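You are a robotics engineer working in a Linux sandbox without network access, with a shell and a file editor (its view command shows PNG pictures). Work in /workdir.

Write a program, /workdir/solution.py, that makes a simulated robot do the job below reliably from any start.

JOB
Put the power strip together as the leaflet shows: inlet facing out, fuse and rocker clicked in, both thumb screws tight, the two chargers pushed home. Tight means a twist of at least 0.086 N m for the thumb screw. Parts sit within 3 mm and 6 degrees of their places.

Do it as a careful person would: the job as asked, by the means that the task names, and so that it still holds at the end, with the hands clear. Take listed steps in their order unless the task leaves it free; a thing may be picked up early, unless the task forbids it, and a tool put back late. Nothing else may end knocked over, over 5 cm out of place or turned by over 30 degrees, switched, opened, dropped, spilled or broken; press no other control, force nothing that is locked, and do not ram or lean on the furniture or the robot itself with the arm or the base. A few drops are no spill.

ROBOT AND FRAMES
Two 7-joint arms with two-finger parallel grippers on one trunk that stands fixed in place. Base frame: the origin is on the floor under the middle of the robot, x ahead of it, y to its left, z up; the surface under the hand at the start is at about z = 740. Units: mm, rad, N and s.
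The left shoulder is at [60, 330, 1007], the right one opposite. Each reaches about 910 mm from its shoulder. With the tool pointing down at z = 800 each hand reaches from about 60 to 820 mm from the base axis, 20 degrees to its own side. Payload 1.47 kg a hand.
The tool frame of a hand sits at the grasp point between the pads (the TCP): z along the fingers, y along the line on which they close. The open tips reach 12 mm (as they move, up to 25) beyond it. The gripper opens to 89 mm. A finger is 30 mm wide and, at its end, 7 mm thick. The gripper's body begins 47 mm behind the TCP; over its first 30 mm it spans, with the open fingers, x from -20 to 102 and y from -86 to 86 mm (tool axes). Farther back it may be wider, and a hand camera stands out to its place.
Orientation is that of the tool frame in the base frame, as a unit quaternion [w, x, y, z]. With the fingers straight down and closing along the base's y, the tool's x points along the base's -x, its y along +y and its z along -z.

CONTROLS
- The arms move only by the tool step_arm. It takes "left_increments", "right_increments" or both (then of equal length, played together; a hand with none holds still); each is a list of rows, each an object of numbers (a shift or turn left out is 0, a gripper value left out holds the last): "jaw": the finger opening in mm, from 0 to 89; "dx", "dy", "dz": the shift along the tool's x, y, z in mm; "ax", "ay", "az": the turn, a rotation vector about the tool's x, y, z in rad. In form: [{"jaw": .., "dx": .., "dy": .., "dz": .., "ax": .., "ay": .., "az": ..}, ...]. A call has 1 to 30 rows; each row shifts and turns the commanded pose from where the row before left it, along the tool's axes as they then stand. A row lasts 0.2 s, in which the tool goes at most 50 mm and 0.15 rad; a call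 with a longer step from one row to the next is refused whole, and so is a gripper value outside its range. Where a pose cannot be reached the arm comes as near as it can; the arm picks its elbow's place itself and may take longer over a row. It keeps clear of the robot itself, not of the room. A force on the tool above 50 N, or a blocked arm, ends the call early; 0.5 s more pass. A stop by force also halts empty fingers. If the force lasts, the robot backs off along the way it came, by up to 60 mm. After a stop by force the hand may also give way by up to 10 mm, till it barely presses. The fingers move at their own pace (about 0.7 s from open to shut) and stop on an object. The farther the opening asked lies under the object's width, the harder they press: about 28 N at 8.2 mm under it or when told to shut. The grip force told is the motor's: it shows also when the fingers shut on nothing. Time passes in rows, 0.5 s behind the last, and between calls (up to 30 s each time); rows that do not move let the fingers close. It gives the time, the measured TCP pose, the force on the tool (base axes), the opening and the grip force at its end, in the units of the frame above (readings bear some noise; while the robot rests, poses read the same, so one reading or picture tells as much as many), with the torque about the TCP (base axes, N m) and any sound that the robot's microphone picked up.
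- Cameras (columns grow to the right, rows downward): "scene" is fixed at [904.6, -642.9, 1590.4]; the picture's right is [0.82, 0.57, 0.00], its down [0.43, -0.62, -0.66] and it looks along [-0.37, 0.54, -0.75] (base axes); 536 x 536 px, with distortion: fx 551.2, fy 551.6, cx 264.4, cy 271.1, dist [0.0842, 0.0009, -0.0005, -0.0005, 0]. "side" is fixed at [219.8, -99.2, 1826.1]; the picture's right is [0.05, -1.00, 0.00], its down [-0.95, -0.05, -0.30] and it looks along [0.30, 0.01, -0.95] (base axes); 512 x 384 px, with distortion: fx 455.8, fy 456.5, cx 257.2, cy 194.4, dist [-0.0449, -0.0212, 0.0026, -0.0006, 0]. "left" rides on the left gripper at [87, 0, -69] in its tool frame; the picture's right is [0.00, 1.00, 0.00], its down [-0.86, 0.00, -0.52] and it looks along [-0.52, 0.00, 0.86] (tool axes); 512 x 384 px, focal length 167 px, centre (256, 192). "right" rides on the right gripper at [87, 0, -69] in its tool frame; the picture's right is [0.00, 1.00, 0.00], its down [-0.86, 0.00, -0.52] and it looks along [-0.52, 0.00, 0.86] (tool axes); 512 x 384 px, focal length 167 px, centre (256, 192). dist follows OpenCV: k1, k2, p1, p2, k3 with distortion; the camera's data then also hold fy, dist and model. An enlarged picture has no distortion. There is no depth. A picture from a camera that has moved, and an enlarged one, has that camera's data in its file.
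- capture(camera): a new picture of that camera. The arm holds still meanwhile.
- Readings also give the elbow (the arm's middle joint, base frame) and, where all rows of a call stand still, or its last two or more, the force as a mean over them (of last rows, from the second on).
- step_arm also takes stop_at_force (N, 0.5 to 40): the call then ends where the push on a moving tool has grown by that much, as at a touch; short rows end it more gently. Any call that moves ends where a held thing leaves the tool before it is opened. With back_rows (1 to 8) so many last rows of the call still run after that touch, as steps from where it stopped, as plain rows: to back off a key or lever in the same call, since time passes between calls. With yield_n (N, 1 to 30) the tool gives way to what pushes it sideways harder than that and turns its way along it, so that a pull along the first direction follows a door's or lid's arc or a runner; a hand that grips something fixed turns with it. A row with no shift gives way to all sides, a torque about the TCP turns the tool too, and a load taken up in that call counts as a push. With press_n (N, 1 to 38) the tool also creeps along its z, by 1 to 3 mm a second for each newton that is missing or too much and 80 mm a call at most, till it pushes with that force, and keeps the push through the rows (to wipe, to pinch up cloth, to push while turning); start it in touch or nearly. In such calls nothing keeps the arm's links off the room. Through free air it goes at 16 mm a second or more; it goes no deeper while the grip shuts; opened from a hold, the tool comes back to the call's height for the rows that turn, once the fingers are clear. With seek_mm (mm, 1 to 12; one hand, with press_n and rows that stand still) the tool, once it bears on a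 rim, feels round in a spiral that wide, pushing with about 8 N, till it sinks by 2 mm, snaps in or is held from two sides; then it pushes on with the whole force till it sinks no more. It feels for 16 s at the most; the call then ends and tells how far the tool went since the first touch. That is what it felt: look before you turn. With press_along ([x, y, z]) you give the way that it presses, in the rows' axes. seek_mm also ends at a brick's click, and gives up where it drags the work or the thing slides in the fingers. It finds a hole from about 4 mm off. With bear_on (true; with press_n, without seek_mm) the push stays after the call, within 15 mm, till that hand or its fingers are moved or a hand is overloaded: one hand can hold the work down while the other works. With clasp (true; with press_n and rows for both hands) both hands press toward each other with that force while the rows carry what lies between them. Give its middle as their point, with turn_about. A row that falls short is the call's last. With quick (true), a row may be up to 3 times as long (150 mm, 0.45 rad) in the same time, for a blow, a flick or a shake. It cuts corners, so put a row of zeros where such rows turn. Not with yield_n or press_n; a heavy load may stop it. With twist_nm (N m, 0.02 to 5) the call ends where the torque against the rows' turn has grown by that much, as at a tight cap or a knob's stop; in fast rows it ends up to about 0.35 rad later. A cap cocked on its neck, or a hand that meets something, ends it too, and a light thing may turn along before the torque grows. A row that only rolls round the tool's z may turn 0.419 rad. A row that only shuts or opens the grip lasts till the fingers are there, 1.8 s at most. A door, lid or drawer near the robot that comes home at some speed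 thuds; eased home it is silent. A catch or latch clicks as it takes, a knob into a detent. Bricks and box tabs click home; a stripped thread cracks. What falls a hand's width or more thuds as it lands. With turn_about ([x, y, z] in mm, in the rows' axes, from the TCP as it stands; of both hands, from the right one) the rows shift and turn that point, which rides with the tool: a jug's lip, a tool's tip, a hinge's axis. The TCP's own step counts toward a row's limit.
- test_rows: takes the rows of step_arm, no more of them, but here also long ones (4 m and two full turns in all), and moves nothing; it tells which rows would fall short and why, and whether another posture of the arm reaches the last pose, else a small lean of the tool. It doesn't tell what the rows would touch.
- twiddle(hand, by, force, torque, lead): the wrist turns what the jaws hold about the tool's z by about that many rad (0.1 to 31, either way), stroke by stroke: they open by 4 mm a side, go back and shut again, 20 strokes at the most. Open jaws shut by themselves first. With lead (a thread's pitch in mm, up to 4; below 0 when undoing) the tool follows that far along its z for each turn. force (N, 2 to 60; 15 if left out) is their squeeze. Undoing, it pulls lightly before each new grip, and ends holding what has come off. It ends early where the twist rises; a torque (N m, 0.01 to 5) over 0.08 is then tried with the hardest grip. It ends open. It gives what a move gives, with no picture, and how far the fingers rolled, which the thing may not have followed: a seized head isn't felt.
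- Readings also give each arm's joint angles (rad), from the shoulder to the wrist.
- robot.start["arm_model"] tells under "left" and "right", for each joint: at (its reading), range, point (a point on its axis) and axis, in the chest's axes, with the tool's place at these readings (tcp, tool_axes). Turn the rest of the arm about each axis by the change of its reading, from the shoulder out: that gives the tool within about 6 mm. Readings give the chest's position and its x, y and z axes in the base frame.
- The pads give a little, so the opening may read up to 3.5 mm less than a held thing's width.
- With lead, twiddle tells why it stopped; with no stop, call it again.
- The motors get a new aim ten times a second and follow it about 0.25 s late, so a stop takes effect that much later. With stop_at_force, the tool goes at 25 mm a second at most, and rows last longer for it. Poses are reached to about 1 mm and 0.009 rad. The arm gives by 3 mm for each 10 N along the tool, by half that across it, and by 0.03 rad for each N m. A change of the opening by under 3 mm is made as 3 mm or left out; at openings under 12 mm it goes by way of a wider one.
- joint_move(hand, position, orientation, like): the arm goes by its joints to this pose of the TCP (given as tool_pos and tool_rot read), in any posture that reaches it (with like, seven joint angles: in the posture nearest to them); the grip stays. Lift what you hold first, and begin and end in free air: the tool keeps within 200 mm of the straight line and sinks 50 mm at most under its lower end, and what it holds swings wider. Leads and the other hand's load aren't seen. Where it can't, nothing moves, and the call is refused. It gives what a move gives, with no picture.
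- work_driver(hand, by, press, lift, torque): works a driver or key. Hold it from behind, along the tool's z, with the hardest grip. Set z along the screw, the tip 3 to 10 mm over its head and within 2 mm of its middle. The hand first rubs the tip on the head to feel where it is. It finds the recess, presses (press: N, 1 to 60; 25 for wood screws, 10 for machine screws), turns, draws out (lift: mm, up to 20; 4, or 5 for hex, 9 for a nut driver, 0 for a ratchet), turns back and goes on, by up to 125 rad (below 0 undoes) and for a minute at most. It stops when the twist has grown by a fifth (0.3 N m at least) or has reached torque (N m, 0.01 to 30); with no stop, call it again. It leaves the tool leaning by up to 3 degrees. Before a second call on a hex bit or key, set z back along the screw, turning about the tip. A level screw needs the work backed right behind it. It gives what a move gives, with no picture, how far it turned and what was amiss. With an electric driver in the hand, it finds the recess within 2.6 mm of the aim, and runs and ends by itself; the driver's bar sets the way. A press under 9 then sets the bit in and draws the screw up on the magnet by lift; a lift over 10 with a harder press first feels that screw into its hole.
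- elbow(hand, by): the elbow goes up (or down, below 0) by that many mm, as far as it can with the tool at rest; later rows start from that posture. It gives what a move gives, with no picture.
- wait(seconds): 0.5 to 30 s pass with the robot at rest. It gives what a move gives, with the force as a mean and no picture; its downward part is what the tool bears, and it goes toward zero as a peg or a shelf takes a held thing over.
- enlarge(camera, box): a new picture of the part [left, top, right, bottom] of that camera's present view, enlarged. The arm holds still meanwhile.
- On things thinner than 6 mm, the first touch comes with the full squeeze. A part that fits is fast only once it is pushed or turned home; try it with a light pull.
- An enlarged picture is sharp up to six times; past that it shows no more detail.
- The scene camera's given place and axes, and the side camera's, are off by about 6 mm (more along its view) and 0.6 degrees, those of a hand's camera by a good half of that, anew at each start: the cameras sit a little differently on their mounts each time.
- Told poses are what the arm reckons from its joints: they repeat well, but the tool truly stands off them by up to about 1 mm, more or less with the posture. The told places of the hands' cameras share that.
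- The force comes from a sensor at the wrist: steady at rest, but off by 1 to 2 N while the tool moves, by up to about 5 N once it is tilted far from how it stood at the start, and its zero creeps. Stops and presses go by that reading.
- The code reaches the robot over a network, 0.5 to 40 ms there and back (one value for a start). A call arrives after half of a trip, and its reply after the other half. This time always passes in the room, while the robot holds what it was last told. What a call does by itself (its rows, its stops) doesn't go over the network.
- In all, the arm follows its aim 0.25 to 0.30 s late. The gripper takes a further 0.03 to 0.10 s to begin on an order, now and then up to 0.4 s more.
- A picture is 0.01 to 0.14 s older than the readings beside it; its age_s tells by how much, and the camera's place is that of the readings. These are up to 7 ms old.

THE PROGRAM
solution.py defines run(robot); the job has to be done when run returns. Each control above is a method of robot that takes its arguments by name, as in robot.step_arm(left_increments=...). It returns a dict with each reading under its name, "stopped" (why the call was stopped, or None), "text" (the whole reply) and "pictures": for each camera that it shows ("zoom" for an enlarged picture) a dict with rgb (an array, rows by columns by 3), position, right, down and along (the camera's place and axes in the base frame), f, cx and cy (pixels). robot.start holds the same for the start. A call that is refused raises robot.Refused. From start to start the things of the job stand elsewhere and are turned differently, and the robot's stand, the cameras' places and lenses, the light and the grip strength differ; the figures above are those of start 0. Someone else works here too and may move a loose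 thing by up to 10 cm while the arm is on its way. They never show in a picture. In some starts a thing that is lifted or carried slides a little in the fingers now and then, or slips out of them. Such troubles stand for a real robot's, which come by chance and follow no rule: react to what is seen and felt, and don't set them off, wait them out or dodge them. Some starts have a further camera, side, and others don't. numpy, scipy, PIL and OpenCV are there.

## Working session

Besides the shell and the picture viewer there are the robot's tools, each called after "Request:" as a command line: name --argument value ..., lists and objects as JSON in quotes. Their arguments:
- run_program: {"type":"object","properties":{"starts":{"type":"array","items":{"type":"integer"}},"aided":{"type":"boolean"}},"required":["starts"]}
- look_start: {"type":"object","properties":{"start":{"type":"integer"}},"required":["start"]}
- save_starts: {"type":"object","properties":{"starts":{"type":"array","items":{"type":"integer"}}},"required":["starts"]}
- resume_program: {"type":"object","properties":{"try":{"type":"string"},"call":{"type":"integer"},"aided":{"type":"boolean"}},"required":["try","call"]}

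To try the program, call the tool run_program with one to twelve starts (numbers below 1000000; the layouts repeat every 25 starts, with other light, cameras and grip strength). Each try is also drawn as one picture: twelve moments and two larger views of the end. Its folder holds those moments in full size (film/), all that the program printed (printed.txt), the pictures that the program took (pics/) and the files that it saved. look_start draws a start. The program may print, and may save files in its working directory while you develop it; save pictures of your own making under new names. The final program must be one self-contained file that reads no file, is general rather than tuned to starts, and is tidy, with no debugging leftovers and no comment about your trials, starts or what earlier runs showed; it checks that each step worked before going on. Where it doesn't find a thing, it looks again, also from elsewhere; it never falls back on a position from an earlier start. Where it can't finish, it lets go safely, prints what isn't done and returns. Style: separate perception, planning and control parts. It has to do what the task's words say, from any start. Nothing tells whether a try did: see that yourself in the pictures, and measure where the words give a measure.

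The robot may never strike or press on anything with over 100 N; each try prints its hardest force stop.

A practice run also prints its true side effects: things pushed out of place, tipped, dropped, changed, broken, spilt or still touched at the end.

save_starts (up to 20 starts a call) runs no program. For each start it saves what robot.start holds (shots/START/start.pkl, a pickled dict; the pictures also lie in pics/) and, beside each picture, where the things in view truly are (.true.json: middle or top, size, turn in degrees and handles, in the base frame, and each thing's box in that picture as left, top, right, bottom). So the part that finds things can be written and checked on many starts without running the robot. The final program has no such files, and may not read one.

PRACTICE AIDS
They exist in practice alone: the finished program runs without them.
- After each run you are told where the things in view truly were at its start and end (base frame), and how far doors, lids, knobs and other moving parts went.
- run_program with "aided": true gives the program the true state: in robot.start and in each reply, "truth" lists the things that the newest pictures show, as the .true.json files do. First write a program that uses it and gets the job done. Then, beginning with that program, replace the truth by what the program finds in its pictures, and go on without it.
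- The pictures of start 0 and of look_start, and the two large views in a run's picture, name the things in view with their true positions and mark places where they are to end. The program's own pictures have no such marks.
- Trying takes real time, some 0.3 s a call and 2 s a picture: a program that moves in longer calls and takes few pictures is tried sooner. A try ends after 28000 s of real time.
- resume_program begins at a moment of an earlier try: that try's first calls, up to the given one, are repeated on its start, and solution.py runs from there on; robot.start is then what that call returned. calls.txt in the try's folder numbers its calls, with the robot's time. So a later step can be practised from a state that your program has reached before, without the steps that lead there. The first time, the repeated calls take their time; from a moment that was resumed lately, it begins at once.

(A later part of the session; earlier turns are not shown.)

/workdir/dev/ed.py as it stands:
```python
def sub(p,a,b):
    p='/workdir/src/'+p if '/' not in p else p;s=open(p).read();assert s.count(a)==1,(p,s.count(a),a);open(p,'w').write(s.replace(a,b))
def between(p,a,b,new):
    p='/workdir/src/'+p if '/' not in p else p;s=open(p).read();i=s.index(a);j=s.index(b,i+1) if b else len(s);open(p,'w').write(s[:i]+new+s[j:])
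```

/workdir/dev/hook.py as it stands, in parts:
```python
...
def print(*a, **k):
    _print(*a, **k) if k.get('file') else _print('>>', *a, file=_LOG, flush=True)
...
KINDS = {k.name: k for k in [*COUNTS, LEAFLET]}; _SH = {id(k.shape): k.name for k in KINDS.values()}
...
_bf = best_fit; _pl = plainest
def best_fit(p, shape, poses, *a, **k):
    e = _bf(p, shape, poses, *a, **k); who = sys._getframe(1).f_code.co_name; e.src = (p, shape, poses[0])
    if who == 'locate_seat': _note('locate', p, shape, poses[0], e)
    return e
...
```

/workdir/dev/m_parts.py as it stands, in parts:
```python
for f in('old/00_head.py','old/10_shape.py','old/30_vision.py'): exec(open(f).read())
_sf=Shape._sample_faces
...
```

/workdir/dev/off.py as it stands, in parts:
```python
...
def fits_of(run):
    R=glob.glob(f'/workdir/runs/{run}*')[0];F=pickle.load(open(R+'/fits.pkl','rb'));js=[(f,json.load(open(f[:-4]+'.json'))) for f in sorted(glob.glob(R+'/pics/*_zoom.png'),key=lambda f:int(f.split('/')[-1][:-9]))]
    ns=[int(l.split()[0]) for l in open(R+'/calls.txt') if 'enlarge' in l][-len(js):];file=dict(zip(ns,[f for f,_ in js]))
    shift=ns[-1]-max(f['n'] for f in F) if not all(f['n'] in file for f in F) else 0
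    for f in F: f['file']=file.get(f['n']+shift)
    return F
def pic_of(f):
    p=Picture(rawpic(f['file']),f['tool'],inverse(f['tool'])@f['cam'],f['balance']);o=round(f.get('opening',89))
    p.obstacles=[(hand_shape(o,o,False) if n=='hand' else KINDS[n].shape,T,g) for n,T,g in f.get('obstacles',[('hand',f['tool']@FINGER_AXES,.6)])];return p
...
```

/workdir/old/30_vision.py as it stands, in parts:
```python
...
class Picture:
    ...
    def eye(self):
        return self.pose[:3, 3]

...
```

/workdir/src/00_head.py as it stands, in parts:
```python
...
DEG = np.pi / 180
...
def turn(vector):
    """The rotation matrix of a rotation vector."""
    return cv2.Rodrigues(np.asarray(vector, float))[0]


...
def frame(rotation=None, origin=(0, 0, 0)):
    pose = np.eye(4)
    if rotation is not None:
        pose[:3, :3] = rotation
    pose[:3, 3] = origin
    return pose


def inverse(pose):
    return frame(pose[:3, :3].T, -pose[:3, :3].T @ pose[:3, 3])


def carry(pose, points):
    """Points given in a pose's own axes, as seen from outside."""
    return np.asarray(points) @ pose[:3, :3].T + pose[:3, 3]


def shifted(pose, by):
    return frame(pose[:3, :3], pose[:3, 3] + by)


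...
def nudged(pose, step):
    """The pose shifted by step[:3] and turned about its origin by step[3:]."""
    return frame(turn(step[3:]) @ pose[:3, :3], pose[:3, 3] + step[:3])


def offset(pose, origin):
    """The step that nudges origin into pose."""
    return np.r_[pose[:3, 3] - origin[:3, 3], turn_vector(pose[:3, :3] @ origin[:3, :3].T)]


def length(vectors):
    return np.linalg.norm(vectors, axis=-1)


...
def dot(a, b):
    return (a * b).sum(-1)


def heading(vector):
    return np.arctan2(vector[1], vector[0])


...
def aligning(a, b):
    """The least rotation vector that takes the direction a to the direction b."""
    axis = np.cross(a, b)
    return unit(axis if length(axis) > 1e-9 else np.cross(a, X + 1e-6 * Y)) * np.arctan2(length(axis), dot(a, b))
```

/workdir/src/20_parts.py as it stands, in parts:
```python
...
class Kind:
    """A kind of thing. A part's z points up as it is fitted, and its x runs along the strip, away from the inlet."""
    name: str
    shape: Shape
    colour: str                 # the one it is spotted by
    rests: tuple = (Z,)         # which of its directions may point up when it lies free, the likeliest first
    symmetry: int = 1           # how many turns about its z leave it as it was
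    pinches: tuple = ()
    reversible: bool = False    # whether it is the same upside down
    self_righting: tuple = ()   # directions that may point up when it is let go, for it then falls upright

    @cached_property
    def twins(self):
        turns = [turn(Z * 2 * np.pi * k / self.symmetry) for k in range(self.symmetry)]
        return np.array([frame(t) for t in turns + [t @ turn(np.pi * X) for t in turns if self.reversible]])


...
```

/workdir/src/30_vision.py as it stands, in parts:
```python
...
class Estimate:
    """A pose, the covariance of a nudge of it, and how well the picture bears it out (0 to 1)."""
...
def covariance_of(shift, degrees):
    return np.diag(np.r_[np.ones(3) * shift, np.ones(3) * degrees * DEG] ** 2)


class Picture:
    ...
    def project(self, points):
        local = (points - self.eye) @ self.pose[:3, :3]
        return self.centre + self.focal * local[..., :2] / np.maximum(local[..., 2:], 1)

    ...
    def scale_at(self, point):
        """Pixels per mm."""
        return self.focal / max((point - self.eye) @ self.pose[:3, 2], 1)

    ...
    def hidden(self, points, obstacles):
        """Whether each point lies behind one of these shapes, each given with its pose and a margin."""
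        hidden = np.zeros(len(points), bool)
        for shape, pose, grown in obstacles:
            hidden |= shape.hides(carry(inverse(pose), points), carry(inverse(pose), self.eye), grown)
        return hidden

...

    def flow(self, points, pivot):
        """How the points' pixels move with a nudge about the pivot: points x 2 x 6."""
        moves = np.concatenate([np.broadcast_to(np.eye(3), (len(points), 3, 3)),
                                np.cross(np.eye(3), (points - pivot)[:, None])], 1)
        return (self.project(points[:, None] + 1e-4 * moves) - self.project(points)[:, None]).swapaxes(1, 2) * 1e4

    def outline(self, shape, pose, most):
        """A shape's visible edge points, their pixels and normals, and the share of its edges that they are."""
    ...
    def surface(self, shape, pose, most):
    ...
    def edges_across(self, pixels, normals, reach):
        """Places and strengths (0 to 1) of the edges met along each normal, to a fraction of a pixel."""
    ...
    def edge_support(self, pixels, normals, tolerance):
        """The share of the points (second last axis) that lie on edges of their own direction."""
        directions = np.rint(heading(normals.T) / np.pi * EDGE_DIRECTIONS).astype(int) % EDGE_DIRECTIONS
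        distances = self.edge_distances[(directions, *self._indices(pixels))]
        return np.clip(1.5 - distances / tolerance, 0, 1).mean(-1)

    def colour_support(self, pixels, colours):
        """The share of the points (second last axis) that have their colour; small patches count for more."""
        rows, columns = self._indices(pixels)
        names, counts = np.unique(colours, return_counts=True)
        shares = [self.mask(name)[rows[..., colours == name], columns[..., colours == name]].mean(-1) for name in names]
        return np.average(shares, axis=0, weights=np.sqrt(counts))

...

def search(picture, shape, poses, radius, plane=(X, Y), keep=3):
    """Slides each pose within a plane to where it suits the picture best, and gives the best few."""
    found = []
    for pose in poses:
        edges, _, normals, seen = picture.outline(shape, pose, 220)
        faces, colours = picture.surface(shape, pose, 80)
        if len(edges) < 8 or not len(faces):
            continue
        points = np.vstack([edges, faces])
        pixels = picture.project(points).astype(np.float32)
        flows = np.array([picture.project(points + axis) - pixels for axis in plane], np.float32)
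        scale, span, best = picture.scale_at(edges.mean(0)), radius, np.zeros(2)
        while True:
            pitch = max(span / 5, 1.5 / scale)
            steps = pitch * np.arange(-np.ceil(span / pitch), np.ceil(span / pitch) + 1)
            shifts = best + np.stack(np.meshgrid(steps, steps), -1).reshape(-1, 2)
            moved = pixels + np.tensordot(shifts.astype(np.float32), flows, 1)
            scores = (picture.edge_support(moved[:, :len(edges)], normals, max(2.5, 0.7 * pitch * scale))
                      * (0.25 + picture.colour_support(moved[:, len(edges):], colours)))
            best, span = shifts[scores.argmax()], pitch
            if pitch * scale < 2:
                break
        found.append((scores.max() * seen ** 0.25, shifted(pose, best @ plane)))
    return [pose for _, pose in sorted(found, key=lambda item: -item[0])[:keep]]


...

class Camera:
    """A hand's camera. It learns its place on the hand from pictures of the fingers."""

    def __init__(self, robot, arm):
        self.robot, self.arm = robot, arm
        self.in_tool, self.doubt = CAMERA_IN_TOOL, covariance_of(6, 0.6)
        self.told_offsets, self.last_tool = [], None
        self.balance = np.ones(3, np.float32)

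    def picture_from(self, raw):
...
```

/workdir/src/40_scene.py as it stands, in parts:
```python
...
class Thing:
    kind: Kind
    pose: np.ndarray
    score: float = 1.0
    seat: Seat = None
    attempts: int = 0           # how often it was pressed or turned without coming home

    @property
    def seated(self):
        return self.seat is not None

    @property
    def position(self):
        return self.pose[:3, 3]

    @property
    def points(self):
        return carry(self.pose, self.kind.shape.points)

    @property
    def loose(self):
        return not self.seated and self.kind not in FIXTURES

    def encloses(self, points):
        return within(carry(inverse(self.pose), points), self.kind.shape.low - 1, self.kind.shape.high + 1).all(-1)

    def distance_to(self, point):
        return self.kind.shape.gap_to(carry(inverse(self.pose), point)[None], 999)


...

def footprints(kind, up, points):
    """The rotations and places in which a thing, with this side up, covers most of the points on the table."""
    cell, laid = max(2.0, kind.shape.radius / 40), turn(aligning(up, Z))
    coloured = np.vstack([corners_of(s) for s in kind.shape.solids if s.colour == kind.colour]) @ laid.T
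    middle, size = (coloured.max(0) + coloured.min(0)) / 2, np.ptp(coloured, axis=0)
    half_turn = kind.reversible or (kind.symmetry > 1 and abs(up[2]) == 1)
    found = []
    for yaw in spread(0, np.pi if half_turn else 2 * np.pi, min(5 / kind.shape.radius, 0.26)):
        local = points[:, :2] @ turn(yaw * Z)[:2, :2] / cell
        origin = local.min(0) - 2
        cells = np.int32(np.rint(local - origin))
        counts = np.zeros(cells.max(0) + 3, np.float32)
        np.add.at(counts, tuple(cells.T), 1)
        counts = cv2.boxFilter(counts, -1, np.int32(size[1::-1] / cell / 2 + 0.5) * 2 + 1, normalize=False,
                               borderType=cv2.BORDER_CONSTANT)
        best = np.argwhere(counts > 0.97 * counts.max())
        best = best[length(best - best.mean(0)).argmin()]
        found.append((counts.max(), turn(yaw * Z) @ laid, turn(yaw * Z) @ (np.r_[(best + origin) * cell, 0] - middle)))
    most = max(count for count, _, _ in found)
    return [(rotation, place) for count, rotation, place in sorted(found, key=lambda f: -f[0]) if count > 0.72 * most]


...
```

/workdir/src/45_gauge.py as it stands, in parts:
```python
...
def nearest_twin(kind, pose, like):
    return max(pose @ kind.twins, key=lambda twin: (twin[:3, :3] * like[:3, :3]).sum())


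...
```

```bash
cd /workdir && python3 - <<'E'
exec(open('/workdir/dev/ed.py').read())
between('30_vision.py','def search(picture','def best_fit(','''def rater(picture, shape, pose, axes, most=220):
    """A function that rates shifts of a pose along the axes by how they suit the picture, within a tolerance in mm."""
    edges, _, normals, seen = picture.outline(shape, pose, most)
    faces, colours = picture.surface(shape, pose, most // 3)
    if len(edges) < 8 or not len(faces):
        return lambda shifts, tolerance: np.zeros(len(shifts))
    points, scale = np.vstack([edges, faces]), picture.scale_at(edges.mean(0))
    pixels = picture.project(points).astype(np.float32)
    flows = np.array([picture.project(points + axis) - pixels for axis in axes], np.float32)

    def rate(shifts, tolerance):
        moved = pixels + np.tensordot(shifts.astype(np.float32), flows, 1)
        return (picture.edge_support(moved[:, :len(edges)], normals, max(2.5, tolerance * scale))
                * (0.25 + picture.colour_support(moved[:, len(edges):], colours)) * seen ** 0.25)

    return rate


def grid(pitch, *spans):
    """Shifts in steps of a pitch, each way along each axis as far as its span."""
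    steps = [pitch * np.arange(-np.ceil(span / pitch), np.ceil(span / pitch) + 1) for span in spans]
    return np.stack(np.meshgrid(*steps), -1).reshape(-1, len(spans))


def search(picture, shape, poses, radius, plane=(X, Y), keep=3):
    """Slides each pose within a plane to where it suits the picture best, and gives the best few."""
    found = []
    for pose in poses:
        rate, scale, span, best = rater(picture, shape, pose, plane), picture.scale_at(pose[:3, 3]), radius, np.zeros(2)
        while True:
            pitch = max(span / 5, 1.5 / scale)
            shifts = best + grid(pitch, span, span)
            scores = rate(shifts, 0.7 * pitch)
            best, span = shifts[scores.argmax()], pitch
            if pitch * scale < 2:
                break
        found.append((scores.max(), shifted(pose, best @ plane)))
    return [pose for score, pose in sorted(found, key=lambda item: -item[0])[:keep] if score]


def step_to_edges(places, strengths, slopes, reach, pose, prior):
    """The nudge that brings edge points, which move with it by these slopes, onto edges near them, and its weight."""
    prior_weight = np.linalg.inv(prior.covariance)
    pull, step = prior_weight @ offset(prior.pose, pose), np.zeros(6)
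    for blur in np.geomspace(0.5 * reach, 0.3 * reach, 4):
        odds = strengths * np.exp(-0.5 * ((places - (slopes @ step)[:, None]) / blur) ** 2)
        total = odds.sum(1) + 1e-9
        weighted = slopes.T * (total / (total + 0.3) * min(1.5, 120 / len(slopes)))
        weight = weighted @ slopes + prior_weight
        step = np.linalg.solve(weight, weighted @ (dot(odds, places) / total) + pull)
    return step, weight


def fit(picture, shape, pose, prior):
    """Draws the shape's edges onto the picture's, from a pose nearby, weighed against a prior estimate.

    A printed mark alone tells which way a thing faces: the fit is poor if that is amiss, and unsure if it is hidden."""
    for reach in (6, 4, 3, 2):
        points, pixels, normals, seen = picture.outline(shape, pose, 900)
        if len(points) < 8:
            return Estimate(prior.pose, prior.covariance)
        slopes = picture.slopes(points, normals, pose[:3, 3])
        step, weight = step_to_edges(*picture.edges_across(pixels, normals, reach), slopes, reach, pose, prior)
        printed, pose = shape.printed(carry(inverse(pose), points)), nudged(pose, step)
    pixels = pixels + normals * (slopes @ step)[:, None]
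    edges = picture.edge_support(pixels, normals, 1.6)
    if printed.sum() > 8:
        edges = min(edges, 1.5 * picture.edge_support(pixels[printed], normals[printed], 2.5) - 0.25)
    elif len(shape.printed_outline):
        edges *= 0.7
    faces, colours = picture.surface(shape, pose, 300)
    return Estimate(pose, np.linalg.inv(weight), edges,
                    picture.colour_support(picture.project(faces), colours) if len(faces) else 0.0, seen)


''')
sub('30_vision.py','''    def flow(self, points, pivot):
        """How the points' pixels move with a nudge about the pivot: points x 2 x 6."""
''','''    def slopes(self, points, normals, pivot):
        """How the points' pixels move along their normals with a nudge about the pivot."""
''')
sub('30_vision.py','''        return (self.project(points[:, None] + 1e-4 * moves) - self.project(points)[:, None]).swapaxes(1, 2) * 1e4
''','''        return dot(self.project(points[:, None] + 1e-4 * moves) - self.project(points)[:, None], normals[:, None]) * 1e4
''')
sub('30_vision.py','''class Camera:
''','''def search_views(pictures, shape, poses, keep):
    """Shifts each pose to where it suits pictures from several sides best, and gives the best few."""
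    found = []
    for pose in poses:
        rates, best = [rater(picture, shape, pose, np.eye(3), 120) for picture in pictures], np.zeros(3)
        for pitch, spans in ((6, (12, 12, 24)), (2, (4, 4, 4))):
            shifts = best + grid(pitch, *spans)
            scores = sum(rate(shifts, 0.7 * pitch) for rate in rates)
            best = shifts[scores.argmax()]
        found.append((scores.max(), shifted(pose, best)))
    return [pose for _, pose in sorted(found, key=lambda item: -item[0])[:keep]]


def fit_views(pictures, shape, pose):
    """Fits a shape to pictures from several sides at once. Each rates it with a little leeway for its camera's place."""
    for reach in (12, 10, 8, 6, 6, 4, 4, 3):
        terms = [(*picture.edges_across(pixels, normals, reach), picture.slopes(points, normals, pose[:3, 3]))
                 for picture in pictures for points, pixels, normals, _ in [picture.outline(shape, pose, 250)]
                 if len(points)]
        if terms:
            prior = Estimate(pose, covariance_of(3, 5))
            pose = nudged(pose, step_to_edges(*map(np.vstack, zip(*terms)), reach, pose, prior)[0])
    prior = Estimate(pose, covariance_of(0.1, 0.1))
    marks = np.array([(e.edges, e.colour, e.seen) for e in (fit(picture, shape, pose, prior) for picture in pictures)])
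    return Estimate(pose, prior.covariance, *np.average(marks, axis=0, weights=marks[:, 2] + 0.1))


class Camera:
''')
sub('40_scene.py','''def footprints(''','''def attitudes(kind, pose):
    """Poses that a thing seen roughly so may truly have: turned anyhow, though a long thing keeps its heading."""
    if kind.long:
        rotations = [turn((heading(pose[:3, 0]) + flip) * Z) @ turn(pitch * DEG * Y) @ turn(roll * DEG * X)
                     for flip in (0, np.pi)[::kind.symmetry] for pitch in range(-21, 22, 3) for roll in range(0, 360, 18)]
    else:
        rotations = [*(turn(yaw * DEG * Z) @ turn(aligning(up, Z)) for up in (*kind.rests, Z) for yaw in range(0, 360, 15)),
                     *Rotation.random(150 + 1500 // len(kind.twins), 0).as_matrix()]
    return [frame(rotation, pose[:3, 3]) for rotation in rotations]


def footprints(''')
sub('20_parts.py','''    @cached_property
    def twins(self):''','''    @property
    def long(self):
        return self.shape.radius > 80

    @cached_property
    def twins(self):''')
E
grep -n "flow\|reaches=" src/*.py dev/hook.py | grep -v "flows"; sed -n 84,87p src/00_head.py
cat > dev/t_study.py <<'E'
exec(open('/workdir/dev/off.py').read())
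def go(run,ns,tr,K=None):
    F={f['n']:f for f in fits_of(run) if f['n'] in ns};P=[pic_of(F[n]) for n in ns];K=KINDS[F[ns[0]]['kind']];t=time.time()
    S=search_views(P,K.shape,attitudes(K,F[ns[0]]['pose']),30);t1=time.time()-t
    E=[fit_views(P,K.shape,s) for s in S];o=np.argsort([-e.score for e in E])
    print(run,ns,'true',tr,f'{t1:.0f}+{time.time()-t-t1:.0f}s');last=None;k=0
    for i in o:
        e=E[i]
        if last is None or length(offset(nearest_twin(K,e.pose,last),last)*[1,1,1,20,20,20])>6: print('  ',i,e.pose[:3,3],round(heading(e.pose[:3,0])/DEG),round(np.arccos(e.pose[2,2])/DEG),f'e{e.edges:.2f} c{e.colour:.2f} seen{e.seen:.2f}');k+=1
        last=E[o[0]].pose
        if k==2: break
if __name__=='__main__':
  if sys.argv[1]=='a':
    go('024*1443',[214,235,268],'569 -121 762 91 67');go('024*1443',[248,317,299],'same');go('024*1436',[196,307,318],'675 48 746 81 115');go('024*1436',[309,338,382],'same')
  else: go('024*1440',[852,858,861],'682 -92 808 167 5');go('024*1440',[306,528,827],'627 64 763 -160 100')
E
export OMP_NUM_THREADS=1; python3 dev/t_study.py b > /tmp/a.txt 2>&1 & python3 dev/t_study.py a; wait; cat /tmp/a.txt
```

```text
def dot(a, b):
    return (a * b).sum(-1)


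024*1443 [214, 235, 268] true 569 -121 762 91 67 6+5s
   7 [ 570.13 -122.    760.41] 91 79 e0.80 c0.96 seen0.92
   22 [ 579.73 -121.47  751.47] 91 162 e0.77 c0.88 seen0.87
024*1443 [248, 317, 299] true same 3+4s
   5 [ 569.86 -121.8   761.23] 91 69 e0.81 c0.90 seen1.00
   21 [ 569.09 -121.81  766.31] 92 49 e0.70 c0.76 seen1.00
024*1436 [196, 307, 318] true 675 48 746 81 115 3+4s
   15 [674.86  48.11 746.3 ] 81 113 e0.90 c0.82 seen0.99
   25 [676.14  47.94 741.96] 82 97 e0.69 c0.85 seen0.83
024*1436 [309, 338, 382] true same 3+3s
   7 [674.82  48.13 745.75] 81 117 e0.90 c0.90 seen1.00
   20 [674.72  48.2  745.05] 81 86 e0.62 c0.63 seen0.94
024*1440 [852, 858, 861] true 682 -92 808 167 5 20+5s
   2 [683.07 -91.7  808.47] 167 6 e0.75 c0.77 seen0.99
   23 [683.13 -91.62 808.52] 55 4 e0.36 c0.69 seen0.99
024*1440 [306, 528, 827] true 627 64 763 -160 100 13+5s
   14 [626.9   63.95 763.65] -161 100 e0.74 c0.79 seen1.00
   17 [626.59  63.72 763.93] 174 99 e0.56 c0.72 seen0.95
```

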